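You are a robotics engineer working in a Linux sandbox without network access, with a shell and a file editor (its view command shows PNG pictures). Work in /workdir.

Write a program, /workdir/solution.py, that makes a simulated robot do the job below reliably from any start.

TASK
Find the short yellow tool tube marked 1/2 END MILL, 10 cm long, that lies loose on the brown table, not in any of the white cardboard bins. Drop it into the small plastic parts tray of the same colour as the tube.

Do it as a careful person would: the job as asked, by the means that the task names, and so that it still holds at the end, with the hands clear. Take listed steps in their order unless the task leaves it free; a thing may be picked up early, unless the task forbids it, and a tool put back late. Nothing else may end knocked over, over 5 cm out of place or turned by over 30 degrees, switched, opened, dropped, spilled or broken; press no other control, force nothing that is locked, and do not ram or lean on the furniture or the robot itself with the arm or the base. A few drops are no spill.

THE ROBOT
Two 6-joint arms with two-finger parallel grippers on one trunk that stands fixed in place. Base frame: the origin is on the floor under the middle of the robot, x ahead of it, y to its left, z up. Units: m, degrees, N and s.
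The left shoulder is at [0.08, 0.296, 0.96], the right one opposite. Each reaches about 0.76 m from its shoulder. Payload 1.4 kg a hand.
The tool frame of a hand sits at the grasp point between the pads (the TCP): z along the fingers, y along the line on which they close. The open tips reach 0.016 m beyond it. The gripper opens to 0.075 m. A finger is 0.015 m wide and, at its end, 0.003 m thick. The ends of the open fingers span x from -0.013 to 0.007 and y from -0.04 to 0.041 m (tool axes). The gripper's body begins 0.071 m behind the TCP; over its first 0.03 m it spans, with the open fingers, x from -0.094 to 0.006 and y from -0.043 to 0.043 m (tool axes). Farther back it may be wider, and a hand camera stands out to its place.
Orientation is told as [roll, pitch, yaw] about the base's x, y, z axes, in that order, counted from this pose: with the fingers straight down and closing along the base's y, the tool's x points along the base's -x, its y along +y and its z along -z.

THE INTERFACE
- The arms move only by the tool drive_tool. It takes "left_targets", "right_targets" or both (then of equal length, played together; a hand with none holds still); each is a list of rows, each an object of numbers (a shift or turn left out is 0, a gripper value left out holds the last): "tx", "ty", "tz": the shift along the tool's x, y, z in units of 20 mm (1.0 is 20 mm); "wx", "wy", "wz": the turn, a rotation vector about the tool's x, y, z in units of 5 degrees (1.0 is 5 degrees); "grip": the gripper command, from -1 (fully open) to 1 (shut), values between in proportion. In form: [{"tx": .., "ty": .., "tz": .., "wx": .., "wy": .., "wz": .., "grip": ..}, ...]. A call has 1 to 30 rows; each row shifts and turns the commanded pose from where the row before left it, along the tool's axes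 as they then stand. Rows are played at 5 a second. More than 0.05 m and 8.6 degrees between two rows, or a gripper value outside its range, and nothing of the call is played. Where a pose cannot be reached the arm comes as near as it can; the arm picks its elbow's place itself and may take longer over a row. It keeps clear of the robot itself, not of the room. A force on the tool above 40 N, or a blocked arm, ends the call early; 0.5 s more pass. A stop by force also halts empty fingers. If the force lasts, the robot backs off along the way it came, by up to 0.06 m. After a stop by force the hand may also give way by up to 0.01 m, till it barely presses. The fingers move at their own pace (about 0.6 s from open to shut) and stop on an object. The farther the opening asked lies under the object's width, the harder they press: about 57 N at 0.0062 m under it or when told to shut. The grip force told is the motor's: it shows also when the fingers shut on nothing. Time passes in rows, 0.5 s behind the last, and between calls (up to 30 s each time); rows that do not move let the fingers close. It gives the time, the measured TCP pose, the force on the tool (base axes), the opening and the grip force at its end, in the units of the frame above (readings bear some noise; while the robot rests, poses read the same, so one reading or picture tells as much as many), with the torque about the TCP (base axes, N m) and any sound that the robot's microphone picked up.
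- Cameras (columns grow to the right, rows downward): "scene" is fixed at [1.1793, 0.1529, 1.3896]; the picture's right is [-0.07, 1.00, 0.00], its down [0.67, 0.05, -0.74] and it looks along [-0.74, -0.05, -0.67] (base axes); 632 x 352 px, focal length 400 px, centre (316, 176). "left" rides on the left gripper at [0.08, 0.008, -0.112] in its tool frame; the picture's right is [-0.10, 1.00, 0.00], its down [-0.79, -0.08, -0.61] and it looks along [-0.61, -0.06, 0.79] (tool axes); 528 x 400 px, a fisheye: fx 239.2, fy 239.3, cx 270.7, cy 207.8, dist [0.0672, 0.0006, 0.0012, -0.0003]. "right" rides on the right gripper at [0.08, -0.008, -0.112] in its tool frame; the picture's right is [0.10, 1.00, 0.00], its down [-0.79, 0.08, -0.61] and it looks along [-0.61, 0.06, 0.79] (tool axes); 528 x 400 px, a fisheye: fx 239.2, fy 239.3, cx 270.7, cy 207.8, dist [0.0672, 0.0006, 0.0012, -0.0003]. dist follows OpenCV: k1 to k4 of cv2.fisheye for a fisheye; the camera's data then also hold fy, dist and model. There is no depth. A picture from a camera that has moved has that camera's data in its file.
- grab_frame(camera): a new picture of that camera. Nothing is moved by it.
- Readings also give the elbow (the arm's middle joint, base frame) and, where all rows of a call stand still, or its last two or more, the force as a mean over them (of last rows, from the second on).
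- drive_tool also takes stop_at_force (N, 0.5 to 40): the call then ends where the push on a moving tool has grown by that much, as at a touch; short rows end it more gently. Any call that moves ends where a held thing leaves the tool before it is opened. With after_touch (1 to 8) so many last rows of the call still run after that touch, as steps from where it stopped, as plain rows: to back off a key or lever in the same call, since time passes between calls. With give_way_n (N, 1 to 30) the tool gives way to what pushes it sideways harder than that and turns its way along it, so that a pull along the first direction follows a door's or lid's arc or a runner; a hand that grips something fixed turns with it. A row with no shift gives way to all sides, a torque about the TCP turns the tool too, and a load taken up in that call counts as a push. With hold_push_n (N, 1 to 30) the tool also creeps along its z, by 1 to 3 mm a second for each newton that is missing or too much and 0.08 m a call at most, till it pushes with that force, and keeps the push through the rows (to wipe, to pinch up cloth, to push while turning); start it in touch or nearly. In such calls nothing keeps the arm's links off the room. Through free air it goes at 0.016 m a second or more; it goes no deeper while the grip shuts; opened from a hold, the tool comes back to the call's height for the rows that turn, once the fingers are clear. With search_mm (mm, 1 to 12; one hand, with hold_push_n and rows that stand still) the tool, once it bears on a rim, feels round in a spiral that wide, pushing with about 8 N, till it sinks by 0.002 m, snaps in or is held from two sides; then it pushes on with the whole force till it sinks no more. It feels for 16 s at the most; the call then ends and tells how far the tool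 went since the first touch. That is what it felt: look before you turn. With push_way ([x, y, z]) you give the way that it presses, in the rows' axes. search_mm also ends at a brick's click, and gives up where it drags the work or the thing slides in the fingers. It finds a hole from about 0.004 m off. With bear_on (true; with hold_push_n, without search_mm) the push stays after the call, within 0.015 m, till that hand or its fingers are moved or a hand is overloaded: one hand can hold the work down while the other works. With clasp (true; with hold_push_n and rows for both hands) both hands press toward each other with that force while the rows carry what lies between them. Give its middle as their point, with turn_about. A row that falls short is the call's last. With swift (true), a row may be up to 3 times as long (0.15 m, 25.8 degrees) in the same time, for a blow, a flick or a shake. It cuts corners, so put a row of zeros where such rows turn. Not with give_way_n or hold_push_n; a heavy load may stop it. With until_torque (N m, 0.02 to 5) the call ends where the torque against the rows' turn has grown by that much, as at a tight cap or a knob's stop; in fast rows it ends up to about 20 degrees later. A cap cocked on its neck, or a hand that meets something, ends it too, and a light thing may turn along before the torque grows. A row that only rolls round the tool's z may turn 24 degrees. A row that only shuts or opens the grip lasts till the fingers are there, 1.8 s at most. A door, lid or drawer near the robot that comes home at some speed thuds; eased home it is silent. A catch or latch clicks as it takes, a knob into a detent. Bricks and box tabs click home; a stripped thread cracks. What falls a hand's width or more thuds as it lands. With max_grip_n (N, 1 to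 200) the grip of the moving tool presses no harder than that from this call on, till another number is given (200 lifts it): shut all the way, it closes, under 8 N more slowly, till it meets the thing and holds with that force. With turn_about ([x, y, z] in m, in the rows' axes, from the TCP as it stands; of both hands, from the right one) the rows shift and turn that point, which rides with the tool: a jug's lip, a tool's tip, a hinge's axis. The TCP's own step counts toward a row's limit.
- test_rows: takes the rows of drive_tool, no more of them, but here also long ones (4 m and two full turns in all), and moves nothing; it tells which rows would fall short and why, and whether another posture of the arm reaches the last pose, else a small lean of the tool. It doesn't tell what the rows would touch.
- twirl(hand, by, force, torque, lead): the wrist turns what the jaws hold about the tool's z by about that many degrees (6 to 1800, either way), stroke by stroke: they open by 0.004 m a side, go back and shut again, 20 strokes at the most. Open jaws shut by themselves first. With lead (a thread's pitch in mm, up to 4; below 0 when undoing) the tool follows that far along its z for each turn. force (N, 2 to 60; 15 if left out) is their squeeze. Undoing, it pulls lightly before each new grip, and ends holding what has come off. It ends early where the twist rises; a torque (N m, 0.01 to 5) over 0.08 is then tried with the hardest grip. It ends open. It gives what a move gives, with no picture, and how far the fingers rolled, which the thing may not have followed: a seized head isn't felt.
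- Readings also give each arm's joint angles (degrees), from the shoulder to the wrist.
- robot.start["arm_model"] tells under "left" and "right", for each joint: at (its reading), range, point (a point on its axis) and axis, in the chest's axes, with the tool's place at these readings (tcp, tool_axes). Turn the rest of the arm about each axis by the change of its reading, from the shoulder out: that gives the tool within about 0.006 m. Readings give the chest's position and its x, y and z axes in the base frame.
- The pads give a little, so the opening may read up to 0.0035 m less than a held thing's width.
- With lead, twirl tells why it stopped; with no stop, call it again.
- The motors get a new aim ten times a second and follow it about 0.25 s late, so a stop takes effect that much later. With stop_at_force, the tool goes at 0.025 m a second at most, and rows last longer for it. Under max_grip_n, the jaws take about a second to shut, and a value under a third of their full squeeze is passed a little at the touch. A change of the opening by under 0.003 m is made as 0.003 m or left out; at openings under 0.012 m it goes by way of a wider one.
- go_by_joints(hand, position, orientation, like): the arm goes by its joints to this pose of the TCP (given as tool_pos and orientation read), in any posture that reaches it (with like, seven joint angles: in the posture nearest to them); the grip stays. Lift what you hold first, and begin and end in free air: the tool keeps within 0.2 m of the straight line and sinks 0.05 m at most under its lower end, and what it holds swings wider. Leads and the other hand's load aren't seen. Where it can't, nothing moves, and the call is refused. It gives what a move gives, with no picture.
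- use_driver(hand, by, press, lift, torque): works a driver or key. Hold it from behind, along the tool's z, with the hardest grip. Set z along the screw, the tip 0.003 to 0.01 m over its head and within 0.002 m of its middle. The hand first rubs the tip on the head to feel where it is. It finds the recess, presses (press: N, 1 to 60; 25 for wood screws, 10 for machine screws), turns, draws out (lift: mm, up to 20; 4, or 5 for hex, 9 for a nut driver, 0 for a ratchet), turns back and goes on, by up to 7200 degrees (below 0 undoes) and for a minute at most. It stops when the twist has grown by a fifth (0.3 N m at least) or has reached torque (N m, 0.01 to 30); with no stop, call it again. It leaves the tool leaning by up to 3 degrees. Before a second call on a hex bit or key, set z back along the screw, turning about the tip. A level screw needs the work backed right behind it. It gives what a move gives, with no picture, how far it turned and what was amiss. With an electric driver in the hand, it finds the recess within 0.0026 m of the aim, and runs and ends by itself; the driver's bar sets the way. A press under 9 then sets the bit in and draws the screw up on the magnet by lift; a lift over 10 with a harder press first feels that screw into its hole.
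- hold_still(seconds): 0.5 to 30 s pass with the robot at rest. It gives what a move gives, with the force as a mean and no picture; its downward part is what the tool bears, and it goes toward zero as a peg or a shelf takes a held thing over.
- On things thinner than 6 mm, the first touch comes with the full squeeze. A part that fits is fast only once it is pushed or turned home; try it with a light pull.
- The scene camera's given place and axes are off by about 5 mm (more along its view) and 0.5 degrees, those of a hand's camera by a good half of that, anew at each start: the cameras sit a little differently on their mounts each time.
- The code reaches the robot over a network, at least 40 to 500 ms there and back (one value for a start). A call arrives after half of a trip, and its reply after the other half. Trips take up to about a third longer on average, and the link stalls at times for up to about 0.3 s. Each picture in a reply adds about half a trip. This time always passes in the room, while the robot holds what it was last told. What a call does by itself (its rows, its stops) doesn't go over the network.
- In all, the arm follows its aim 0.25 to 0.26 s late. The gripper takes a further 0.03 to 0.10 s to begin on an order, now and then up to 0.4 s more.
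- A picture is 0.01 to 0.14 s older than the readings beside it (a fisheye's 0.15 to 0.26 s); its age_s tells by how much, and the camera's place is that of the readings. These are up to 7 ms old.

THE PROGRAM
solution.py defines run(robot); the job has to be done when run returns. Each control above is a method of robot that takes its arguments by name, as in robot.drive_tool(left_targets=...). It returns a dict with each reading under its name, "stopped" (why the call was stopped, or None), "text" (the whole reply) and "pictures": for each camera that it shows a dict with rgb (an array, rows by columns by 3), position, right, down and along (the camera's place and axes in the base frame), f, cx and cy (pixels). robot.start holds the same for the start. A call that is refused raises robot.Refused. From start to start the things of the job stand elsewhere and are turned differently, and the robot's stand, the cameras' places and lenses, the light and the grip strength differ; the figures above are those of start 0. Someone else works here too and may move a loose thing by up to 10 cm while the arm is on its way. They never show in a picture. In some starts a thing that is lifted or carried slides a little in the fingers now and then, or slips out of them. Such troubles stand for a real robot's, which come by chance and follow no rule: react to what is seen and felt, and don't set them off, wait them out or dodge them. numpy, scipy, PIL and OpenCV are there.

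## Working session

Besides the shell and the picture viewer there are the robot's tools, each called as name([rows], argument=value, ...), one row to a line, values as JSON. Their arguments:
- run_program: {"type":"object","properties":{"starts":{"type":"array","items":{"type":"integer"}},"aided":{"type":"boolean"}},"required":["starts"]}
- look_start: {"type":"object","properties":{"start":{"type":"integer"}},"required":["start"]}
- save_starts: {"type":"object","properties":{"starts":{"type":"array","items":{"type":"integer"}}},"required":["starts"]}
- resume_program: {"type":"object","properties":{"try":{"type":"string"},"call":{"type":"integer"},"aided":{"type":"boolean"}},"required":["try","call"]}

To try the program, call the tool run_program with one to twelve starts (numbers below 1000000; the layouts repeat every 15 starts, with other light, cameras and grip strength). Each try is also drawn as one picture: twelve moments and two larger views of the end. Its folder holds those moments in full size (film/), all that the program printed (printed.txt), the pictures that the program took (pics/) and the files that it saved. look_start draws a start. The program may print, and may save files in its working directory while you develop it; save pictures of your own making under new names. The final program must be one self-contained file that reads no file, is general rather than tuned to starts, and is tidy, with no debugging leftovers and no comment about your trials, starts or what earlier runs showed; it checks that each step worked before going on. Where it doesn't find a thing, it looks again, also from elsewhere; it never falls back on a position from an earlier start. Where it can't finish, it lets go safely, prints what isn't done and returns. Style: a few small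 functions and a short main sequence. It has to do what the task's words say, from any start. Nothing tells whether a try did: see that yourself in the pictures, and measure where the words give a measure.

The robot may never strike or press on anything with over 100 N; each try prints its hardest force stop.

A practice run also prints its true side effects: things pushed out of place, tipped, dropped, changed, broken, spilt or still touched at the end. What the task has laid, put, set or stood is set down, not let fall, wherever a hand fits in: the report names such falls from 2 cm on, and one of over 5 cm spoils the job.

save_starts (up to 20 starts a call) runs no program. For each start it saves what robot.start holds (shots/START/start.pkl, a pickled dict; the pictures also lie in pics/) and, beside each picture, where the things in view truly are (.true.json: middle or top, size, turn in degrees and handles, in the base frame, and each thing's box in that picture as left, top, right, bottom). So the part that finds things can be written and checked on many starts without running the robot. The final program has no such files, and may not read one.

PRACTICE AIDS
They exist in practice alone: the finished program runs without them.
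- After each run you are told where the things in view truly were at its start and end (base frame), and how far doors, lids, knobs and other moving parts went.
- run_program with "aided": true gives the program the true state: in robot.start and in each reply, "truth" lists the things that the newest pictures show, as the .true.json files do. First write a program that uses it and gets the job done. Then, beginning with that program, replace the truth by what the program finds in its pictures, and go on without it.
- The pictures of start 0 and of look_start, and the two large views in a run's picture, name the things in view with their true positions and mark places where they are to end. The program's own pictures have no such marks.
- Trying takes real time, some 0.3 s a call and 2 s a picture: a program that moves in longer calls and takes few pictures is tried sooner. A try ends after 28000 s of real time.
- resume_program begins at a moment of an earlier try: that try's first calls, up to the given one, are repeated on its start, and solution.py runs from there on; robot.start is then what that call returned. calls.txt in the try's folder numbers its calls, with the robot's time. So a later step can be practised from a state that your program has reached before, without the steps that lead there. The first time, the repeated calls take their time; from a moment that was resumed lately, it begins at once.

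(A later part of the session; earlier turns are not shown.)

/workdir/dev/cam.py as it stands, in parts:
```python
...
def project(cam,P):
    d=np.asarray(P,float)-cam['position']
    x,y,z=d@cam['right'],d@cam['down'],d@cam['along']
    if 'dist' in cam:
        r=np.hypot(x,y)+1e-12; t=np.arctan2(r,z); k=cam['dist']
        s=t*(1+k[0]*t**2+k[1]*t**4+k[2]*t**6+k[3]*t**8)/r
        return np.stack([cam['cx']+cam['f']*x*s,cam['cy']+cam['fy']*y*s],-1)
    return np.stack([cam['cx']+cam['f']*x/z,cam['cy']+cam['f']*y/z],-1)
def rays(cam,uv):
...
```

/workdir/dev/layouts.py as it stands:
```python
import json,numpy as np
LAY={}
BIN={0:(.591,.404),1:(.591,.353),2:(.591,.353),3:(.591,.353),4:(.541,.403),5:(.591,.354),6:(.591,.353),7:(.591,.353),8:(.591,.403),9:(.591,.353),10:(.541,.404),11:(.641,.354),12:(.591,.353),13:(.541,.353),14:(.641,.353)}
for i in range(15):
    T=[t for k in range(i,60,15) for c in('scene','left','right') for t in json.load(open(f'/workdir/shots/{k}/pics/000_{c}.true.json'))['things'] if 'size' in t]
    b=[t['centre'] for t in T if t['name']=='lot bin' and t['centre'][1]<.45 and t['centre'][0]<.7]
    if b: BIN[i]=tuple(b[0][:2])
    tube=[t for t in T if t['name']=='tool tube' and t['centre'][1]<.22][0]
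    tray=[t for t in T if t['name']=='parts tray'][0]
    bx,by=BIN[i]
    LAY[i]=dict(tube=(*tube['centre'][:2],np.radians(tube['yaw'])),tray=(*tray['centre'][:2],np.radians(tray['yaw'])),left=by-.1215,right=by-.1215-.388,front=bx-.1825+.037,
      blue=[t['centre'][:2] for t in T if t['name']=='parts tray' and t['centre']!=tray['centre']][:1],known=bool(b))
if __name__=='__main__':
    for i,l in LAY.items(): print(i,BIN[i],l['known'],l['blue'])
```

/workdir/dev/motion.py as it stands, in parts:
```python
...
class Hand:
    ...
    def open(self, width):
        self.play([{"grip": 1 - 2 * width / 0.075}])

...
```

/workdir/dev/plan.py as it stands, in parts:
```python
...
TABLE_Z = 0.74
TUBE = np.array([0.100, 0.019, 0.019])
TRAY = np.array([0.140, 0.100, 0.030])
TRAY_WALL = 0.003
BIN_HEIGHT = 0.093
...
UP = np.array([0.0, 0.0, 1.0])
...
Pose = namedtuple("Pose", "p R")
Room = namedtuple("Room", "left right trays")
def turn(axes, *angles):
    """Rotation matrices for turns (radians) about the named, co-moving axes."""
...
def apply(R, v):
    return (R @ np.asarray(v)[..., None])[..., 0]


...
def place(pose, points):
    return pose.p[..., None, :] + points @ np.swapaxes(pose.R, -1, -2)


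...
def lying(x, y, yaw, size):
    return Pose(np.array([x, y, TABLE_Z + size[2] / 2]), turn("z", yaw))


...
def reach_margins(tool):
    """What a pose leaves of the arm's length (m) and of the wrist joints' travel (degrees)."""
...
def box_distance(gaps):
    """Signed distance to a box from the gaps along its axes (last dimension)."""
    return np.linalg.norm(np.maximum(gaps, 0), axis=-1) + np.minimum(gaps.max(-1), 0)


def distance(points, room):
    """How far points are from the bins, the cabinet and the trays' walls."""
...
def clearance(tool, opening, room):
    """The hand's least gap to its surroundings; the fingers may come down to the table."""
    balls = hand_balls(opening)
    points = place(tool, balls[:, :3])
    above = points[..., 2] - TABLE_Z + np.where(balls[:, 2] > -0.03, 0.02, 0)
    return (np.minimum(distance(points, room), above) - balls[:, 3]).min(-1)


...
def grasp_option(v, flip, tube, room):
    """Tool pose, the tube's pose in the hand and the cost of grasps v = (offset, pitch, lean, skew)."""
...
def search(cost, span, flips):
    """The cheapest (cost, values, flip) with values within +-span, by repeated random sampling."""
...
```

run_program(starts=[4,5,6,7,8,10,11,12,13,14], aided=true)

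```text
start 4: the program ran to its end; ended at 37 s after 37 calls; force stops 0; side effects: none; picture: runs/007_start4/film.png
truly, at the start (base frame, m): tool tube middle [0.426, 0.128, 0.749], turned 25.0 degrees; parts tray middle [0.467, -0.04, 0.755], turned 98.0 degrees; tool tube middle [0.57, 0.32, 0.756], turned 3.0 degrees; tool tube middle [0.483, 0.427, 0.753], turned -177.0 degrees; drill bit middle [0.546, 0.362, 0.748], turned -176.0 degrees; lot bin middle [0.541, 0.403, 0.838], turned -90.0 degrees; flange nut middle [0.699, 0.04, 0.751], turned -50.0 degrees
truly, at the end (base frame, m): tool tube middle [0.472, -0.023, 0.752], turned -80.0 degrees; parts tray middle [0.467, -0.04, 0.755], turned 98.0 degrees; flange nut middle [0.699, 0.04, 0.751], turned -50.0 degrees; flange nut middle [0.699, 0.08, 0.751], turned -70.0 degrees; flange nut middle [0.699, 0.12, 0.751], turned -90.0 degrees; parts tray middle [0.719, 0.08, 0.755], turned -90.0 degrees; flange nut middle [0.739, 0.04, 0.751], turned 10.0 degrees; flange nut middle [0.739, 0.08, 0.751], turned -10.0 degrees; flange nut middle [0.739, 0.12, 0.751], turned -30.0 degrees; tool tube middle [0.57, 0.32, 0.756], turned 3.0 degrees; drill bit middle [0.546, 0.362, 0.748], turned -176.0 degrees; lot bin middle [0.541, 0.403, 0.838], turned -90.0 degrees
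down [-2. -0.  9.] 0.0439 0 | closed [-3.  4.  8.] 0.0187 0 | lifted [-2.  6. 10.] 0.0187 1 | over [12.  1. 10.] 0.0187 6 | mid [13.  2.  9.] 0.0187 6 | low [13.  2. 10.] 0.0187 6 | after [ 33.   6. 123.] 0.0357 0 |

start 5: the program ran to its end; ended at 34 s after 37 calls; force stops 0; side effects: none; picture: runs/007_start5/film.png
truly, at the start (base frame, m): tool tube middle [0.549, 0.152, 0.749], turned -111.0 degrees; parts tray middle [0.581, -0.083, 0.755], turned -57.0 degrees; tool tube middle [0.527, 0.515, 0.759], turned -4.0 degrees; end mill middle [0.503, 0.594, 0.75], turned -1.0 degrees; tool tube middle [0.531, 0.564, 0.753], turned 7.0 degrees; tool tube middle [0.504, 0.633, 0.756], turned -168.0 degrees; tool tube middle [0.533, 0.377, 0.753], turned -177.0 degrees; tool tube middle [0.522, 0.687, 0.759], turned 8.0 degrees; tool tube middle [0.623, 0.446, 0.756], turned 0.0 degrees; lot bin middle [0.591, 0.354, 0.838], turned -90.0 degrees; lot bin middle [0.595, 0.602, 0.838], turned -90.0 degrees; drill bit middle [0.62, 0.413, 0.747], turned -176.0 degrees
truly, at the end (base frame, m): tool tube middle [0.54, 0.094, 0.749], turned -143.0 degrees; parts tray middle [0.581, -0.083, 0.755], turned -57.0 degrees; flange nut middle [0.823, -0.01, 0.751], turned -50.0 degrees; flange nut middle [0.823, 0.03, 0.751], turned -70.0 degrees; flange nut middle [0.823, 0.07, 0.751], turned -90.0 degrees; parts tray middle [0.843, 0.03, 0.755], turned -90.0 degrees; flange nut middle [0.863, -0.01, 0.751], turned 10.0 degrees; flange nut middle [0.863, 0.03, 0.751], turned -10.0 degrees; flange nut middle [0.863, 0.07, 0.751], turned -30.0 degrees; tool tube middle [0.62, 0.27, 0.756], turned 3.0 degrees; drill bit middle [0.595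, 0.313, 0.748], turned -176.0 degrees; lot bin middle [0.591, 0.354, 0.838], turned -90.0 degrees
CUT None ['left hand out of reach, approached as far as the arm can: row 25 (row 25: joint 4 at its end (1 is at the shoulder); short by 0.009 m and 2.0 degrees)']
down [-6.  1. 12.] 0.0441 0 | closed [-8. -2. 10.] 0.0186 6 | lifted [-9. -3. 12.] 0.0186 4 | CUT stopped in row 11 (left hand): the held thing left the tool; the commanded pose is now the measured one []
over [29. 55. 73.] 0.0 180 | mid [166.  57. -52.] 0.0 180 | low [149.  62. -73.] 0.0 180 | after [191.  58.  13.] 0.036 180 |

start 6: the program ran to its end; ended at 46 s after 37 calls; force stops 0; side effects: none; picture: runs/007_start6/film.png
truly, at the start (base frame, m): tool tube middle [0.568, 0.105, 0.749], turned 131.0 degrees; parts tray middle [0.558, -0.071, 0.755], turned -9.0 degrees; tool tube middle [0.533, 0.377, 0.753], turned -177.0 degrees; drill bit middle [0.596, 0.312, 0.748], turned -176.0 degrees; tool tube middle [0.62, 0.27, 0.756], turned 3.0 degrees
truly, at the end (base frame, m): tool tube middle [0.546, -0.073, 0.752], turned 171.0 degrees; parts tray middle [0.558, -0.071, 0.755], turned -9.0 degrees; flange nut middle [0.796, -0.01, 0.751], turned -50.0 degrees; flange nut middle [0.796, 0.07, 0.751], turned -90.0 degrees; parts tray middle [0.816, 0.03, 0.755], turned -90.0 degrees; flange nut middle [0.836, -0.01, 0.751], turned 10.0 degrees; flange nut middle [0.836, 0.03, 0.751], turned -10.0 degrees; flange nut middle [0.836, 0.07, 0.751], turned -30.0 degrees; tool tube middle [0.62, 0.27, 0.756], turned 3.0 degrees; drill bit middle [0.596, 0.312, 0.748], turned -176.0 degrees; lot bin middle [0.591, 0.353, 0.838], turned -90.0 degrees
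down [ 0. -0.  7.] 0.0438 0 | closed [ 2. -1.  4.] 0.0186 5 | lifted [ 0. -2.  6.] 0.0186 4 | over [ 4. -6.  4.] 0.0186 16 | mid [ 4. -5.  4.] 0.0186 16 | low [ 4. -5.  3.] 0.0186 17 | after [ 64.  12. 118.] 0.0355 90 |

start 7: the program ran to its end; ended at 45 s after 37 calls; force stops 0; side effects: none; picture: runs/007_start7/film.png
truly, at the start (base frame, m): tool tube middle [0.509, 0.094, 0.749], turned 79.0 degrees; parts tray middle [0.488, -0.073, 0.755], turned -105.0 degrees; tool tube middle [0.533, 0.377, 0.753], turned -177.0 degrees; drill bit middle [0.596, 0.312, 0.748], turned -176.0 degrees; tool tube middle [0.62, 0.27, 0.756], turned 3.0 degrees; lot bin middle [0.591, 0.353, 0.838], turned -90.0 degrees; drill bit middle [0.62, 0.413, 0.747], turned -176.0 degrees; tool tube middle [0.527, 0.515, 0.759], turned -4.0 degrees; tool tube middle [0.623, 0.446, 0.756], turned 0.0 degrees; flange nut middle [0.718, 0.07, 0.751], turned -90.0 degrees
truly, at the end (base frame, m): tool tube middle [0.523, -0.074, 0.752], turned 69.0 degrees; parts tray middle [0.49, -0.074, 0.755], turned -105.0 degrees; flange nut middle [0.718, -0.01, 0.751], turned -50.0 degrees; flange nut middle [0.718, 0.03, 0.751], turned -70.0 degrees; parts tray middle [0.738, 0.03, 0.755], turned -90.0 degrees; flange nut middle [0.758, -0.01, 0.751], turned 10.0 degrees; flange nut middle [0.758, 0.03, 0.751], turned -10.0 degrees; flange nut middle [0.758, 0.07, 0.751], turned -30.0 degrees; tool tube middle [0.62, 0.27, 0.756], turned 3.0 degrees; drill bit middle [0.596, 0.312, 0.748], turned -176.0 degrees; lot bin middle [0.591, 0.353, 0.838], turned -90.0 degrees
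down [-2.  2.  7.] 0.0438 0 | closed [-2. -2.  6.] 0.0187 0 | lifted [-2. -2. 25.] 0.0182 2 | over [-6.  1. 27.] 0.0182 9 | CUT stopped in row 2 (left hand): the held thing left the tool; the commanded pose is now the measured one []
mid [-13.  -6.  60.] 0.0 0 | low [-12. -13.  29.] 0.0 0 | after [-15. -11. 135.] 0.036 0 |

start 8: the program crashed; ended at 2 s after 1 calls; force stops 0; side effects: none; picture: runs/007_start8/film.png
truly, at the start (base frame, m): tool tube middle [0.525, 0.149, 0.749], turned -63.0 degrees; parts tray middle [0.708, -0.006, 0.755], turned -66.0 degrees
truly, at the end (base frame, m): tool tube middle [0.525, 0.149, 0.749], turned -63.0 degrees; parts tray middle [0.708, -0.006, 0.755], turned -66.0 degrees
Traceback (most recent call last):
  File "solution.py", line 297, in run
    left=[t['centre'][1]-0.1455 for t in T if t['name']=='tool tube' and t.get('size')==[0.16,0.019,0.019]][0]
         ~~~~~~~~~~~~~~~~~~~~~~~~~~~~~~~~~~~~~~~~~~~~~~~~~~~~~~~~~~~~~~~~~~~~~~~~~~~~~~~~~~~~~~~~~~~~~~~~~~^^^
IndexError: list index out of range

start 10: the program ran to its end; ended at 30 s after 37 calls; force stops 0; side effects: none; picture: runs/007_start10/film.png
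truly, at the start (base frame, m): tool tube middle [0.666, 0.172, 0.749], turned 16.0 degrees; parts tray middle [0.698, -0.032, 0.755], turned 94.0 degrees; tool tube middle [0.57, 0.32, 0.756], turned 3.0 degrees; drill bit middle [0.545, 0.363, 0.748], turned -176.0 degrees; tool tube middle [0.483, 0.427, 0.753], turned -177.0 degrees; lot bin middle [0.541, 0.404, 0.838], turned -90.0 degrees; drill bit middle [0.57, 0.463, 0.747], turned -176.0 degrees; tool tube middle [0.573, 0.496, 0.756], turned 0.0 degrees; tool tube middle [0.477, 0.565, 0.759], turned -4.0 degrees
truly, at the end (base frame, m): tool tube middle [0.691, -0.024, 0.752], turned -52.0 degrees; parts tray middle [0.698, -0.032, 0.755], turned 94.0 degrees; flange nut middle [0.84, -0.002, 0.751], turned -50.0 degrees; flange nut middle [0.84, 0.038, 0.751], turned -70.0 degrees; flange nut middle [0.84, 0.078, 0.751], turned -90.0 degrees; parts tray middle [0.86, 0.038, 0.755], turned -90.0 degrees; flange nut middle [0.88, -0.002, 0.751], turned 10.0 degrees; flange nut middle [0.88, 0.038, 0.751], turned -10.0 degrees; flange nut middle [0.88, 0.078, 0.751], turned -30.0 degrees; tool tube middle [0.57, 0.32, 0.756], turned 3.0 degrees; drill bit middle [0.545, 0.363, 0.748], turned -176.0 degrees; small carton middle [0.837, 0.348, 0.76], turned 38.0 degrees; lot bin middle [0.541, 0.404, 0.838], turned -90.0 degrees
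down [-2.  0. 13.] 0.0442 0 | closed [ 2. -1.  9.] 0.0186 3 | lifted [ 2.  2. 10.] 0.0186 3 | over [ 8. -1. 10.] 0.0186 25 | mid [ 8. -0.  9.] 0.0186 26 | low [ 8. -1. 10.] 0.0186 26 | after [ 97. -31. 103.] 0.0356 90 |

start 11: the program ran to its end; ended at 30 s after 37 calls; force stops 0; side effects: none; picture: runs/007_start11/film.png
truly, at the start (base frame, m): tool tube middle [0.528, 0.16, 0.749], turned -168.0 degrees; parts tray middle [0.573, -0.038, 0.755], turned -41.0 degrees; tool tube middle [0.583, 0.377, 0.753], turned -177.0 degrees; drill bit middle [0.645, 0.313, 0.748], turned -176.0 degrees; tool tube middle [0.67, 0.27, 0.756], turned 3.0 degrees; lot bin middle [0.641, 0.354, 0.838], turned -90.0 degrees
truly, at the end (base frame, m): tool tube middle [0.559, 0.118, 0.749], turned -167.0 degrees; parts tray middle [0.573, -0.038, 0.755], turned -41.0 degrees; tool tube middle [0.67, 0.27, 0.756], turned 3.0 degrees; flange nut middle [0.853, 0.03, 0.751], turned -70.0 degrees; flange nut middle [0.853, 0.07, 0.751], turned -90.0 degrees; parts tray middle [0.873, 0.03, 0.755], turned -90.0 degrees; drill bit middle [0.645, 0.313, 0.748], turned -176.0 degrees; flange nut middle [0.893, -0.01, 0.751], turned 10.0 degrees; flange nut middle [0.893, 0.03, 0.751], turned -10.0 degrees; flange nut middle [0.893, 0.07, 0.751], turned -30.0 degrees; lot bin middle [0.641, 0.354, 0.838], turned -90.0 degrees; tool tube middle [0.583, 0.377, 0.753], turned -177.0 degrees
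down [-25. -48.  25.] 0.0437 0 | closed [-21. -36.  25.] 0.0 0 | lifted [-14. -52.  82.] 0.0 0 | over [128. 105.  27.] 0.0 0 | mid [119. 105.  -1.] 0.0 0 | low [104. 109. -26.] 0.0 0 | after [138. 106.  65.] 0.036 0 |

start 12: the program ran to its end; ended at 40 s after 39 calls; force stops 0; side effects: none; picture: runs/007_start12/film.png
truly, at the start (base frame, m): tool tube middle [0.62, 0.056, 0.749], turned -162.0 degrees; parts tray middle [0.655, -0.095, 0.755], turned 9.0 degrees; tool tube middle [0.533, 0.377, 0.753], turned -177.0 degrees; tool tube middle [0.62, 0.27, 0.756], turned 3.0 degrees; drill bit middle [0.596, 0.312, 0.748], turned -176.0 degrees; lot bin middle [0.591, 0.353, 0.838], turned -90.0 degrees
truly, at the end (base frame, m): tool tube middle [0.695, -0.008, 0.749], turned -164.0 degrees; parts tray middle [0.655, -0.095, 0.755], turned 9.0 degrees; parts tray middle [0.831, 0.03, 0.755], turned -90.0 degrees; flange nut middle [0.851, -0.01, 0.751], turned 10.0 degrees; flange nut middle [0.851, 0.03, 0.751], turned -10.0 degrees; flange nut middle [0.851, 0.07, 0.751], turned -30.0 degrees; tool tube middle [0.62, 0.27, 0.756], turned 3.0 degrees; drill bit middle [0.596, 0.312, 0.748], turned -176.0 degrees; lot bin middle [0.591, 0.353, 0.838], turned -90.0 degrees
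down [-42. -85.  51.] 0.0441 0 | closed [-39. -83.  48.] 0.0 0 | lifted [-22. -90. 105.] 0.0 0 | over [ 39. 103.  91.] 0.0 0 | mid [ 29. 106.  59.] 0.0 0 | low [-0. 97. 43.] 0.0 0 | after [ 64. 114. 121.] 0.0359 0 |

start 13: the program ran to its end; ended at 38 s after 37 calls; force stops 0; side effects: none; picture: runs/007_start13/film.png
truly, at the start (base frame, m): tool tube middle [0.447, 0.107, 0.749], turned -105.0 degrees; parts tray middle [0.507, -0.047, 0.755], turned -69.0 degrees; tool tube middle [0.483, 0.377, 0.753], turned -177.0 degrees; tool tube middle [0.57, 0.27, 0.756], turned 3.0 degrees; drill bit middle [0.546, 0.312, 0.748], turned -176.0 degrees; lot bin middle [0.541, 0.353, 0.838], turned -90.0 degrees
truly, at the end (base frame, m): tool tube middle [0.507, -0.044, 0.752], turned 98.0 degrees; parts tray middle [0.507, -0.047, 0.755], turned -69.0 degrees; flange nut middle [0.703, -0.01, 0.751], turned -50.0 degrees; flange nut middle [0.703, 0.03, 0.751], turned -70.0 degrees; flange nut middle [0.703, 0.07, 0.751], turned -90.0 degrees; parts tray middle [0.723, 0.03, 0.755], turned -90.0 degrees; flange nut middle [0.743, -0.01, 0.751], turned 10.0 degrees; flange nut middle [0.743, 0.03, 0.751], turned -10.0 degrees; flange nut middle [0.743, 0.07, 0.751], turned -30.0 degrees; tool tube middle [0.57, 0.27, 0.756], turned 3.0 degrees; drill bit middle [0.546, 0.312, 0.748], turned -176.0 degrees; lot bin middle [0.541, 0.353, 0.838], turned -90.0 degrees; tool tube middle [0.483, 0.377, 0.753], turned -177.0 degrees
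down [-5.  0. 10.] 0.0439 0 | closed [-6.  2.  9.] 0.0187 0 | lifted [-6.  1. 10.] 0.0185 2 | over [-3.  2. 12.] 0.0185 5 | mid [-3.  3. 12.] 0.0185 6 | low [-2.  2. 12.] 0.0185 6 | after [ 25.  -1. 119.] 0.0355 0 |

start 14: the program ran to its end; ended at 34 s after 38 calls; force stops 0; side effects: none; picture: runs/007_start14/film.png
truly, at the start (base frame, m): tool tube middle [0.54, 0.091, 0.749], turned -119.0 degrees; parts tray middle [0.634, -0.071, 0.755], turned -161.0 degrees; tool tube middle [0.583, 0.377, 0.753], turned -177.0 degrees; drill bit middle [0.646, 0.312, 0.748], turned -176.0 degrees; tool tube middle [0.67, 0.27, 0.756], turned 3.0 degrees; lot bin middle [0.641, 0.353, 0.838], turned -90.0 degrees; tool tube middle [0.577, 0.515, 0.759], turned -4.0 degrees; drill bit middle [0.67, 0.413, 0.747], turned -176.0 degrees
truly, at the end (base frame, m): tool tube middle [0.64, -0.063, 0.752], turned -174.0 degrees; parts tray middle [0.633, -0.071, 0.755], turned -161.0 degrees; flange nut middle [0.762, -0.01, 0.751], turned -50.0 degrees; flange nut middle [0.762, 0.03, 0.751], turned -70.0 degrees; parts tray middle [0.782, 0.03, 0.755], turned -90.0 degrees; flange nut middle [0.802, -0.01, 0.751], turned 10.0 degrees; flange nut middle [0.762, 0.07, 0.751], turned -90.0 degrees; flange nut middle [0.802, 0.03, 0.751], turned -10.0 degrees; flange nut middle [0.802, 0.07, 0.751], turned -30.0 degrees; tool tube middle [0.67, 0.27, 0.756], turned 3.0 degrees; drill bit middle [0.646, 0.312, 0.748], turned -176.0 degrees; lot bin middle [0.641, 0.353, 0.838], turned -90.0 degrees
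down [-1.  3. 13.] 0.0439 0 | closed [-2.  1. 11.] 0.0186 2 | lifted [-2.  2. 14.] 0.0186 0 | over [-1.  5. 13.] 0.0186 23 | mid [ 1.  3. 11.] 0.0186 23 | low [ 1.  3. 11.] 0.0186 23 | after [ 75.  34. 116.] 0.0357 90 |
```

```bash
cd /workdir; python3 - <<'E'
import pickle,cv2,numpy as np
def g(d,t,c): return [e for e in pickle.load(open(f'runs/{d}/log.pkl','rb')) if e['tag']==t][0][c]['rgb']
A=[g(f'007_start{i}','after','left')[0:280,90:450] for i in (6,7,10,14,4)]
B=[g(f'007_start{i}',t,'left')[0:280,90:450] for i,t in ((7,'closed'),(7,'lifted'),(12,'high'),(12,'hover'),(12,'near'))]
C=[g(f'007_start{i}','after','scene')[112:352,130:490] for i in (6,7,10,14,12)]
cv2.imwrite('/tmp/m0.png',np.vstack([np.hstack(A),np.hstack(B),np.hstack(C)])[...,::-1])
E
```

```text
(no output)
```

View /tmp/m0.png

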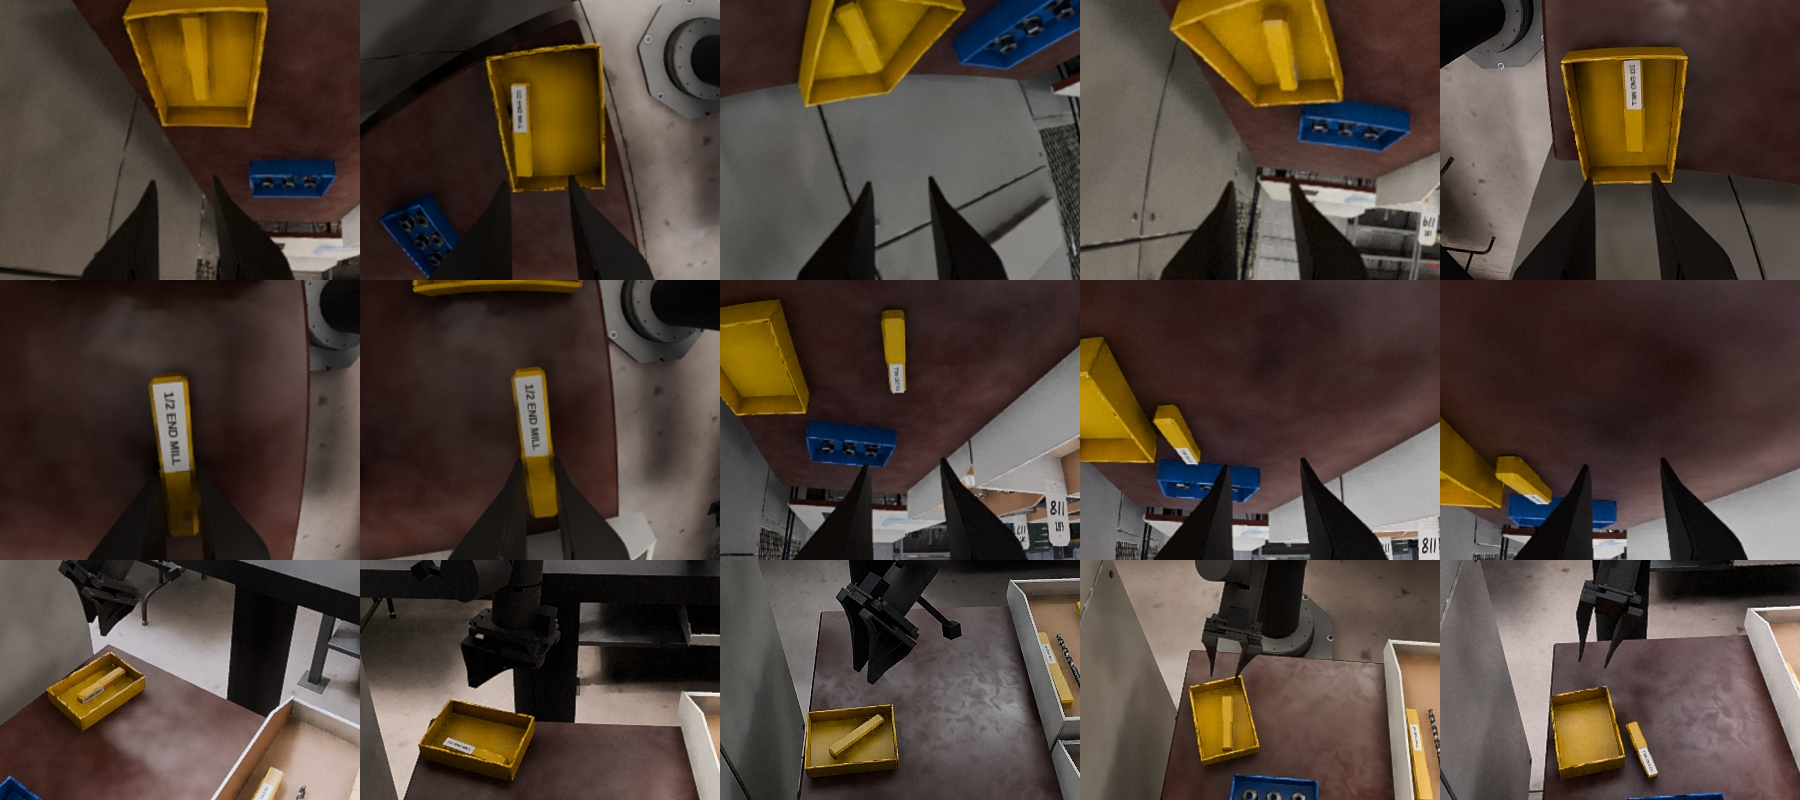

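```bash
cd /workdir; cat > /tmp/col.py <<'E'
import sys;sys.path.insert(0,'dev')
from cam import *;from layouts import LAY
import pickle
from plan import *
import collections
S=collections.defaultdict(list)
def samp(cam,P):
    uv=np.round(project(cam,P)).astype(int);ok=(uv[:,0]>=0)&(uv[:,0]<632)&(uv[:,1]>=0)&(uv[:,1]<352)
    return cv2.GaussianBlur(cam['rgb'],(0,0),0.7)[uv[ok,1],uv[ok,0]].astype(float)
rng=np.random.default_rng(0)
for i in range(60):
    cam=pickle.load(open(f'shots/{i}/start.pkl','rb'))['pictures']['scene'];l=LAY[i%15]
    tray=lying(*l['tray'],TRAY);tube=lying(*l['tube'],TUBE)
    S['tray'].append(samp(cam,place(tray,rng.uniform(-.5,.5,(300,3))*[.11,.07,.025])))
    P=np.c_[rng.uniform(l['front']+.03,l['front']+.25,600),rng.uniform(l['right']+.03,l['left']-.07,600),np.full(600,.74)]
    P=P[(np.linalg.norm(P-tray.p,axis=1)>.12)&(np.linalg.norm(P-tube.p,axis=1)>.08)]
    S['table'].append(samp(cam,P))
    S['card'].append(samp(cam,np.c_[rng.uniform(l['front']+.08,l['front']+.3,300),rng.uniform(l['left']+.015,l['left']+.1,300),np.full(300,.83)]))
    c=samp(cam,place(tube,rng.uniform(-.5,.5,(3000,3))*[.12,.04,.02]));k=np.argsort(c[:,1]-c[:,2])[-300:]
    S['tube'].append(c[k])
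np.set_printoptions(precision=2,suppress=True,linewidth=200)
for k,v in S.items():
    print(k)
    for name,f in [('V',lambda c:c[:,0]),('sat',lambda c:(c[:,0]-c[:,2])/(c[:,0]+10)),('gb',lambda c:(c[:,1]-c[:,2])/(c[:,0]+10)),('rg',lambda c:(c[:,0]-c[:,1])/(c[:,0]+10)),('y',lambda c:(1.6*c[:,1]-c[:,2]-.6*c[:,0])/(c[:,0]+10))]:
        q=np.array([np.percentile(f(c),[10,50,90]) for c in v if len(c)])
        print('  ',name,'p10',np.percentile(q[:,0],[0,10,50]),'p50',np.percentile(q[:,1],[0,50,100]),'p90',np.percentile(q[:,2],[50,90,100]))
E
python3 /tmp/col.py
```

```text
tray
   V p10 [ 66.   101.5  133.45] p50 [127. 177. 216.] p90 [192.  213.1 231. ]
   sat p10 [0.33 0.42 0.61] p50 [0.42 0.74 0.94] p90 [0.92 0.94 0.95]
   gb p10 [0.2  0.27 0.42] p50 [0.26 0.51 0.72] p90 [0.66 0.71 0.73]
   rg p10 [0.12 0.15 0.2 ] p50 [0.15 0.22 0.28] p90 [0.26 0.3  0.37]
   y p10 [0.12 0.17 0.3 ] p50 [0.17 0.38 0.59] p90 [0.52 0.58 0.62]
table
   V p10 [ 1.7  50.5  77.55] p50 [ 40.5 100.  157.5] p90 [122.9  150.92 202.  ]
   sat p10 [-3.43  0.01  0.15] p50 [0.07 0.22 0.47] p90 [0.3  0.38 0.52]
   gb p10 [-2.15 -0.05  0.01] p50 [-0.07  0.02  0.1 ] p90 [0.04 0.08 0.12]
   rg p10 [-1.1   0.04  0.14] p50 [0.07 0.2  0.37] p90 [0.26 0.33 0.42]
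   y p10 [-1.37 -0.19 -0.13] p50 [-0.16 -0.09 -0.02] p90 [-0.07 -0.03  0.  ]
card
   V p10 [ 40.    57.93 120.9 ] p50 [ 77. 174. 222.] p90 [196.05 222.36 246.3 ]
   sat p10 [0.01 0.16 0.28] p50 [0.22 0.33 0.58] p90 [0.49 0.58 0.73]
   gb p10 [0.   0.07 0.12] p50 [0.09 0.15 0.25] p90 [0.27 0.34 0.43]
   rg p10 [0.01 0.09 0.14] p50 [0.12 0.18 0.32] p90 [0.24 0.32 0.38]
   y p10 [-0.02 -0.    0.02] p50 [-0.01  0.03  0.07] p90 [0.16 0.23 0.31]
tube
   V p10 [ 99.  114.8 154.5] p50 [143.5 191.  237. ] p90 [208.05 225.2  254.  ]
   sat p10 [0.36 0.4  0.51] p50 [0.42 0.63 0.85] p90 [0.78 0.83 0.91]
   gb p10 [0.24 0.27 0.34] p50 [0.28 0.44 0.61] p90 [0.54 0.6  0.67]
   rg p10 [0.1  0.13 0.16] p50 [0.14 0.19 0.24] p90 [0.23 0.26 0.34]
   y p10 [0.15 0.19 0.24] p50 [0.18 0.33 0.47] p90 [0.39 0.46 0.52]
```

```bash
cd /workdir; cat > /tmp/mc.py <<'E'
import sys,time;sys.path.insert(0,'dev')
import plan
from plan import *
from layouts import LAY
np.set_printoptions(precision=0,suppress=True,linewidth=200)
GR=np.array([0.036,np.radians(50),np.radians(35),np.radians(40)])
rng=np.random.default_rng(1)
def best(tube,room,side):
    plan.ARM_BASE=np.array([.06,.3*side,.96])
    c,v,f=search(lambda v,f:grasp_option(v,f,tube,room)[2],GR,(0,np.pi))
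    g=grasp_option(v,f,tube,room)[0]
    return c,v*[1000,57.3,57.3,57.3],np.array([reach_margins(g)[0]*1000,clearance(g,.044,room)*1000])
C=[]
cases=[(12,(.695,-.008,np.radians(16)))]
while len(cases)<300:
    i=rng.integers(15);l=LAY[i];a=rng.uniform(0,7);d=rng.uniform(.04,.1)
    t=(l['tube'][0]+d*np.cos(a),l['tube'][1]+d*np.sin(a),l['tube'][2])
    room=Room(l['left'],l['right'],[lying(*l['tray'],TRAY)])
    P=place(lying(*t,TUBE),np.array([[x,y,0] for x in np.linspace(-.05,.05,9) for y in(-.01,.01)]))
    if distance(P,room).min()<.004 or P[:,0].min()<l['front']-.02 or np.linalg.norm(np.array(t[:2])-l['tray'][:2])<.06: continue
    cases.append((i,t))
for i,t in cases:
    l=LAY[i];room=Room(l['left'],l['right'],[lying(*l['tray'],TRAY)]);tube=lying(*t,TUBE)
    L=best(tube,room,1);R=best(tube,room,-1) if L[0]>12 else L
    C.append((L[0],min(L[0],R[0])))
    if L[0]>20: print(i,np.array(t)*[1000,1000,57.3],'wall',round(1000*(l['left']-t[1])),'L %.0f'%L[0],*L[1:],'R %.0f'%R[0],*R[1:])
C=np.array(C)
for th in(5,10,20,40,100): print(th,(C>th).mean(0).round(3).tolist())
E
python3 /tmp/mc.py
```

```text
2 [763. 188. -20.] wall 43 L 21 [-32. -50.  31.  17.] [5. 8.] R 9501 [ 32.  47. -34.  34.] [-84. -27.]
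2 [804. 200. -20.] wall 31 L 311 [ 5. 45. 35. 40.] [  4. -24.] R 20318 [ 31.  50. -28.  40.] [-124.  -29.]
2 [785. 197. -20.] wall 35 L 144 [-36. -50.  24.  13.] [ -1. -13.] R 14895 [ 30.  48. -35.  34.] [-106.  -28.]
5 [0.073, 0.073]
10 [0.027, 0.027]
20 [0.01, 0.01]
40 [0.007, 0.007]
100 [0.007, 0.007]
```

```bash
cd /workdir; cat > dev/vision.py <<'E'
from plan import *
import cv2

AISLE = 0.47
TUBE_OUTLINE = TUBE - [0.001, 0.002, 0.002]


def search(cost, span, rounds=16):
    """The values within +-span that cost least, and that cost, by repeated random sampling."""
    rng, span = np.random.default_rng(0), np.asarray(span)
    v = rng.uniform(-span, span, (1500, len(span)))
    v[0] = 0
    for _ in range(rounds):
        costs = cost(v)
        best = v[np.argsort(costs)[:40]]
        v = np.clip(rng.multivariate_normal(best.mean(0), 1.5 * np.cov(best.T), 300), -span, span)
        v[0] = best[0]
    return best[0], costs.min()


def lying(x, y, yaw, size):
    return Pose(np.stack([x, y, 0 * x + TABLE_Z + size[2] / 2], -1), turn("z", yaw))


def beyond_wall(points, tray):
    """How far points lie outside the middle of a tray's wall, seen from above."""
    return box_distance(abs((points - tray.p) @ tray.R[:, :2]) - (TRAY[:2] - TRAY_WALL) / 2)


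def resting(x, y, yaw, tray):
    """Pose of the tube at rest on the table, on the tray's floor or across its rim."""
    flat, along = lying(x, y, yaw, TUBE), np.linspace(-0.045, 0.045, 16)
    beyond = beyond_wall(place(flat, along[:, None] * [1, 0, 0]), tray)
    under = np.where(abs(beyond) < 0.0035, TRAY[2], np.where(beyond < 0, TRAY_WALL, 0))
    back, front = np.mgrid[:8, 8:16].reshape(2, -1)
    slopes = (under[..., front] - under[..., back]) / (along[front] - along[back])
    heights = under[..., back] - slopes * along[back]
    slope = np.take_along_axis(slopes, heights.argmax(-1)[..., None], -1)[..., 0]
    return Pose(flat.p + heights.max(-1)[..., None] * UP, turn("zy", yaw, -np.arctan(slope)))


def grow(image, by):
    return cv2.dilate(image.astype(np.float32), np.ones((2 * by + 1,) * 2, np.uint8))


def pixel_rays(picture):
    v, u = np.indices(picture["rgb"].shape[:2])
    x, y = (u - picture["cx"]) / picture["f"], (v - picture["cy"]) / picture.get("fy", picture["f"])
    radius = np.hypot(x, y) + 1e-9
    angle = np.arctan(radius)
    if picture.get("model") == "fisheye":
        for _ in range(6):
            angle = radius / np.polyval(np.r_[picture["dist"][::-1], 1], angle ** 2)
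    local = np.stack([x / radius * np.sin(angle), y / radius * np.sin(angle), np.cos(angle)], -1)
    return local @ np.array([picture["right"], picture["down"], picture["along"]])


class View:
    """One picture as rays in the base frame, with masks of the colours that matter."""

    def __init__(self, picture):
        self.origin, self.focal, self.rays = np.array(picture["position"]), picture["f"], pixel_rays(picture)
        red, green, blue = cv2.split(cv2.GaussianBlur(picture["rgb"].astype(np.float32), (0, 0), 0.6))
        gold, level = 1.6 * green - blue - 0.6 * red, red + 10
        self.green = green
        self.yellow = (gold > 0.12 * level + 2) & (gold > 0.4 * grow(gold, 1))
        self.blue = blue - red > 0.3 * blue + 10
        self.cardboard = (green - blue > 0.085 * level) & (gold > -0.025 * level) & ~self.yellow
        self.rgb = picture["rgb"]

    def on_plane(self, height):
        """Where the rays meet the plane at this height over the table."""
        depth = (self.origin[2] - TABLE_Z - height) / np.maximum(-self.rays[..., 2], 1e-3)
        return self.origin + depth[..., None] * self.rays

    def miss(self, rays, box, size):
        """By how many pixels rays pass outside a box's outline (negative: inside)."""
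        origin = apply(np.swapaxes(box.R, -1, -2), self.origin - box.p)[..., None, :]
        way, gaps = rays @ box.R, []
        for i, j in (0, 1), (1, 2), (2, 0):
            a, b = way[..., i], way[..., j]
            gap = abs(origin[..., i] * b - origin[..., j] * a) - (size[i] * abs(b) + size[j] * abs(a)) / 2
            gaps.append(gap / np.sqrt(a * a + b * b + 1e-9))
        depth = np.maximum(-np.einsum("...i,...i", origin, way), 0.01)
        return np.max(gaps, 0) * self.focal / depth

    def covered(self, box, size, margin=0):
        return self.miss(self.rays, box, size) < margin

    def edges(self, masks, where):
        """Rays just inside and just outside the masks' borders, thinned out to a few hundred pairs."""
        pairs = []
        for mask in masks:
            for a, b in (np.s_[1:], np.s_[:-1]), (np.s_[:, 1:], np.s_[:, :-1]):
                for inner, outer in (a, b), (b, a):
                    at = mask[inner] & ~mask[outer] & where[inner] & where[outer]
                    pairs.append(np.stack([self.rays[inner][at], self.rays[outer][at]], 1))
        pairs = np.concatenate(pairs)
        return pairs[np.random.default_rng(0).permutation(len(pairs))[:300]]

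    def with_label(self, blob):
        """The blob's colour mask, and the same joined with what is as bright as a label on it."""
        return self.yellow, self.yellow | (self.green > 0.85 * np.percentile(self.green[blob], 85))

    def fit(self, edges, size, model, span, prior=0.0):
        """Values within +-span for which the box at model(values) has its outline on the edges."""
        def cost(v):
            box = model(v)
            inner, outer = (self.miss(edges[:, side], box, size) for side in (0, 1))
            off = np.where(outer > inner, np.minimum(abs(inner + outer) / 2, 15), 15)
            return np.log1p(off ** 2).mean(-1) + prior * ((v / span) ** 2).sum(-1)
        return search(cost, span)[0]


def find_bins(view):
    """The y at which the row of cardboard bins begins."""
    top = view.on_plane(BIN_HEIGHT)
    strip = (view.on_plane(0)[..., 0] > 0.5) & (top[..., 0] < 0.8) & (abs(top[..., 1] - 0.25) < 0.25)
    order = np.argsort(-top[strip][:, 1])
    votes = np.where(view.cardboard | view.yellow, 1.0, -1.0)[strip][order]
    return top[strip][order[np.cumsum(votes).argmax()], 1] - 0.005


def blobs(view, mask, bins):
    """The mask's patches that lie on the open table, as (area, middle, pixels), largest first."""
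    points = view.on_plane(0.015)
    on_table = (abs(points[..., 0] - 0.65) < 0.35) & (abs(points[..., 1] - bins + AISLE / 2) < AISLE / 2 + 0.02)
    area = np.linalg.norm(points - view.origin, axis=-1) ** 2 / view.focal ** 2 / abs(view.rays[..., 2])
    count, labels = cv2.connectedComponents(grow(mask & on_table, 2).astype(np.uint8))
    found = []
    for label in range(1, count):
        blob = mask & on_table & (labels == label)
        if area[blob].sum() > 1e-4 and view.cardboard[(grow(blob, 6) > grow(blob, 2))].mean() < 0.3:
            found.append((area[blob].sum(), np.average(points[blob], 0, area[blob]), blob))
    return sorted(found, key=lambda patch: -patch[0])


def find_tray(view, mask, bins):
    for area, middle, blob in blobs(view, mask, bins)[:1]:
        def model(v):
            return lying(middle[0] + v[..., 0], middle[1] + v[..., 1], v[..., 2], TRAY)
        if area > 0.003:
            return model(view.fit(view.edges([mask], grow(blob, 1) > 0), TRAY, model, [0.05, 0.05, 1.8]))
    return None


def find_tube(view, tray, bins):
    free = ~view.covered(tray, TRAY + 0.004, 2)
    for area, middle, blob in blobs(view, view.yellow & free, bins)[:3]:
        def model(v):
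            return resting(middle[0] + v[..., 0], middle[1] + v[..., 1], v[..., 2], tray)
        near = np.linalg.norm(view.on_plane(0.015) - middle, axis=-1) < 0.085
        tube = model(view.fit(view.edges(view.with_label(blob), near & free), TUBE_OUTLINE, model, [0.05, 0.05, 1.8]))
        inside = view.covered(tube, TUBE, 1.5)
        return tube, area, inside[blob].mean(), view.with_label(blob)[1][view.covered(tube, TUBE_OUTLINE) & free].mean()
    return None
E
cat > /tmp/ev.py <<'E'
import sys,time;sys.path.insert(0,'dev')
from vision import *
from layouts import LAY
import pickle
np.set_printoptions(precision=1,suppress=True,linewidth=200)
def err(P,t): return np.array([(P.p[0]-t[0])*1000,(P.p[1]-t[1])*1000,(np.degrees(np.arctan2(P.R[1,0],P.R[0,0])-t[2])+90)%180-90])
for i in range(int(sys.argv[1]),int(sys.argv[2])):
    l=LAY[i%15];t0=time.time()
    v=View(pickle.load(open(f'shots/{i}/start.pkl','rb'))['pictures']['scene'])
    b=find_bins(v);tray=find_tray(v,v.yellow,b);r=find_tube(v,tray,b) if tray else None;blue=find_tray(v,v.blue,b)
    print(i,'%.1fs'%(time.time()-t0),'wall %.0f'%((b-l['left'])*1000),'tray',tray and err(tray,l['tray']),'tube',r and (err(r[0],l['tube']),'%.0f %.2f %.2f'%(r[1]*1e6,r[2],r[3])),'blue',blue and (blue.p[:2]*1000).round())
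E
export OMP_NUM_THREADS=1; python3 /tmp/ev.py 0 30 > /tmp/a.txt & python3 /tmp/ev.py 30 60 > /tmp/b.txt; wait; cat /tmp/a.txt /tmp/b.txt | sed 's/array//g'
```

```text
0 0.5s wall 5 tray [-7.9  4.6 -0.4] tube (([-14.8,   5.1,  -1. ]), '1484 1.00 0.86') blue [825. 131.]
1 0.5s wall -5 tray [-1.6 -4.7 -1. ] tube (([-0.7, -6.3,  0.6]), '1164 1.00 0.92') blue [864.  25.]
2 0.5s wall -4 tray [-14.9  -8.5  -0.4] tube (([-10.2,  -6.1,  -2.6]), '2090 1.00 0.85') blue [857.  21.]
3 0.4s wall 3 tray [6.9 4.3 0.5] tube (([7.2, 3.4, 2.3]), '2687 1.00 0.91') blue [860.  34.]
4 0.3s wall 6 tray [-2.7  5.  -0.3] tube (([-4.2,  6.5,  1.4]), '1664 1.00 0.96') blue None
5 0.3s wall -5 tray [-6.1  0.7  0.4] tube (([-7.5, -1.3, -0.3]), '2158 1.00 0.84') blue None
6 0.4s wall -1 tray [ 1.2 -1.8 -1. ] tube (([ 0.9, -1.9,  1. ]), '1630 1.00 0.92') blue None
7 0.4s wall 1 tray [1.6 3.6 1.9] tube (([ 1.2,  3.9, -2.1]), '2404 1.00 0.86') blue None
8 0.5s wall 0 tray [-4.1  2.9  1. ] tube (([-3.5,  2.8,  0.8]), '2231 1.00 0.92') blue [850.  85.]
9 0.3s wall 6 tray [-2.9  6.4 -0.2] tube (([-2.2,  6.1, -1.3]), '2299 1.00 0.89') blue None
10 0.4s wall -7 tray [-1.6  0.3 -0.4] tube (([-1.8, -1.4, -2.2]), '1529 1.00 0.82') blue None
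11 0.4s wall 4 tray [-10.4   3.8  -0.3] tube (([-10.2,   6.4,  -0.6]), '2226 1.00 0.97') blue None
12 0.4s wall -7 tray [ 1.  -1.6  1. ] tube (([-1.6, -3.2,  0.1]), '1610 1.00 0.88') blue None
13 0.4s wall -4 tray [-1.3 -2.7  0.9] tube (([-0.7, -2.6, -1.4]), '2300 1.00 0.93') blue None
14 0.5s wall -6 tray [-0.4 -1.1 -0.4] tube (([-0.5, -3.5, -2.1]), '1563 1.00 0.87') blue [780.  31.]
15 0.4s wall -10 tray [-6.9 -3.4  0.9] tube (([-10. ,  -6.9,   0.4]), '1454 1.00 0.90') blue [904. 128.]
16 0.4s wall 1 tray [-8.2  1.6 -0.3] tube (([-10.2,   0.3,   0.8]), '806 1.00 0.91') blue [859.  31.]
17 0.4s wall 2 tray [-1.5 -1.6 -0.4] tube (([ 1. , -2.3, -0.5]), '1358 1.00 0.81') blue [870.  27.]
18 0.5s wall 2 tray [13.5 -1.4  0.6] tube (([12.7, -0.6,  0.2]), '2249 1.00 0.86') blue [868.  30.]
19 0.4s wall 2 tray [-3.  -4.1 -0.2] tube (([-3.7, -3.5,  0.8]), '1989 1.00 0.94') blue None
20 0.4s wall -0 tray [0.8 0.6 0.3] tube (([-1.7, -1.6, -0.4]), '2740 0.99 0.92') blue None
21 0.4s wall 0 tray [-17.2  -0.6  -0. ] tube (([-14.2,  -1.2,   0.6]), '2083 1.00 0.83') blue None
22 0.5s wall 3 tray [ 2.6 -0.3  1.9] tube (([ 1.8,  0.7, -2.1]), '2542 1.00 0.91') blue [742.  29.]
23 0.5s wall -1 tray [-11.1  -3.4  -0.1] tube (([-13.3,  -2.3,   0.1]), '1835 1.00 0.83') blue [845.  77.]
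24 0.3s wall -6 tray [-13.3  -4.8   0.3] tube (([-14.3,  -5.2,   0.5]), '1746 1.00 0.92') blue None
25 0.5s wall -8 tray [-7.9 -5.2 -0.8] tube (([-6.1, -7.1,  0.9]), '782 1.00 0.88') blue [854.  33.]
26 0.5s wall 13 tray [-1.9  7.7  0.8] tube (([-5.4,  7.2, -0.6]), '2013 1.00 0.90') blue [869.  43.]
27 0.4s wall -3 tray [-2.  -2.8  0.2] tube (([-2.1, -2.7,  0.8]), '1526 1.00 0.98') blue None
28 0.4s wall 3 tray [-7.1  5.9  0.6] tube (([-6.3,  4.7, -0.5]), '2124 1.00 0.94') blue None
29 0.4s wall 4 tray [-11.6  -0.2  -0.3] tube (([-14.4,   1.1,  -1.7]), '2392 1.00 0.88') blue [772.  30.]
30 0.4s wall -5 tray [ 8.6 -0.3 -0.6] tube (([ 9. , -2. ,  0.6]), '1465 1.00 0.95') blue [919. 130.]
31 0.3s wall 263 tray [ 33.9  14.8 -85.8] tube (([ 3.9,  2.3, -0. ]), '906 1.00 0.89') blue None
32 0.4s wall -1 tray [-12.6  -1.3   0.4] tube (([-12. ,   0.6,   1.3]), '1639 1.00 0.94') blue None
33 0.4s wall -12 tray [  3.  -14.8   0. ] tube (([  6. , -13. ,   1.4]), '2099 1.00 0.89') blue None
34 0.3s wall -2 tray [-3.7 -3.2 -0.4] tube (([-7.2, -4.2, -1.7]), '916 1.00 0.95') blue None
35 0.4s wall -8 tray [-5.  -8.5 -0.1] tube (([ -6.5, -10.1,  -0.1]), '1533 1.00 0.92') blue [838.  22.]
36 0.3s wall -0 tray [ 1.4  3.  -1.1] tube (([ 3. ,  3.6, -0.3]), '1798 1.00 0.94') blue None
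37 0.4s wall -2 tray [-15.4   0.8   1.9] tube (([-13.6,   1.5,   0.5]), '2128 1.00 0.94') blue None
38 0.5s wall -5 tray [-5.4 -4.  -1.9] tube (([-5.1, -5.8, -4.8]), '2210 1.00 0.91') blue [851.  74.]
39 0.4s wall -3 tray [ 2.4 -1.1  0.4] tube (([ 2.3, -3.5,  1.2]), '2525 1.00 0.88') blue None
40 0.4s wall -9 tray [-6.6 -5.6 -0.3] tube (([-6. , -5. , -0.3]), '1732 1.00 0.91') blue None
41 0.4s wall -5 tray [ 2.3 -7.   0.6] tube (([ 1.2, -5.9, -0.4]), '804 1.00 0.90') blue None
42 0.4s wall -9 tray [-3.6 -9.9  0.9] tube (([-7.7, -8.3, -0.5]), '1815 1.00 0.93') blue None
43 0.5s wall -12 tray [-12.1 -18.3   2.4] tube (([-16.5, -17.2,   1.9]), '1683 1.00 0.84') blue [713.  16.]
44 0.5s wall 1 tray [-1.7 -5.2 -0.5] tube (([-3.6, -4.7, -1.4]), '1953 1.00 0.89') blue [782.  25.]
45 0.4s wall -10 tray [ 4.2 -6.3 -0.4] tube (([ 1.6, -5.8,  0.4]), '1478 1.00 0.95') blue [916. 121.]
46 0.3s wall 1 tray [ 3.3  2.9 -0.2] tube (([-0.8,  0.3,  1.7]), '946 1.00 0.89') blue None
47 0.1s wall 259 tray None tube None blue [881.  16.]
48 0.3s wall -2 tray [-3.3 -5.6  0.4] tube (([-3.6, -3.4,  2.4]), '2092 1.00 0.90') blue None
49 0.3s wall -73 tray [ 0.2 -4.7 -0.4] tube (([ 1.3, -3.8,  0.1]), '1495 1.00 0.94') blue None
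50 0.4s wall -0 tray [-16.5  -1.2   0.4] tube (([-17.3,  -1.4,  -1.1]), '1936 1.00 0.86') blue None
51 0.5s wall -1 tray [-1.6 -5.  -0.1] tube (([-1.9, -4.4, -0.2]), '1478 1.00 0.81') blue [815.  26.]
52 0.4s wall -8 tray [-11.2 -10.2   1.9] tube (([-10. ,  -7.4,  -1.9]), '1726 1.00 0.88') blue None
53 0.5s wall 0 tray [ 1.6 -2.1 -0.6] tube (([ 1.9, -1.6, -0.2]), '1712 1.00 0.93') blue [857.  76.]
54 0.5s wall 8 tray [-11.2   4.3   1. ] tube (([-13. ,   5.3,  -1.6]), '2068 1.00 0.86') blue [813.  35.]
55 0.5s wall -11 tray [ 11.5 -17.   -0.2] tube (([ 10.1, -17. ,  -0. ]), '1795 1.00 0.90') blue [869.  21.]
56 0.4s wall -1 tray [-6.  -2.5  0.3] tube (([-8.3, -1.4, -0.4]), '1564 1.00 0.95') blue None
57 0.4s wall -6 tray [-10.4 -13.7   0.1] tube (([-12.3, -10.2,   1.4]), '1007 1.00 0.88') blue [824.  20.]
58 0.4s wall 4 tray [4.1 4.3 0.3] tube (([3.9, 6.9, 1.9]), '2150 1.00 0.88') blue None
59 0.5s wall 7 tray [-10.4   5.7  -1. ] tube (([-12. ,   6.9,  -1.5]), '1828 1.00 0.81') blue [775.  35.]
```

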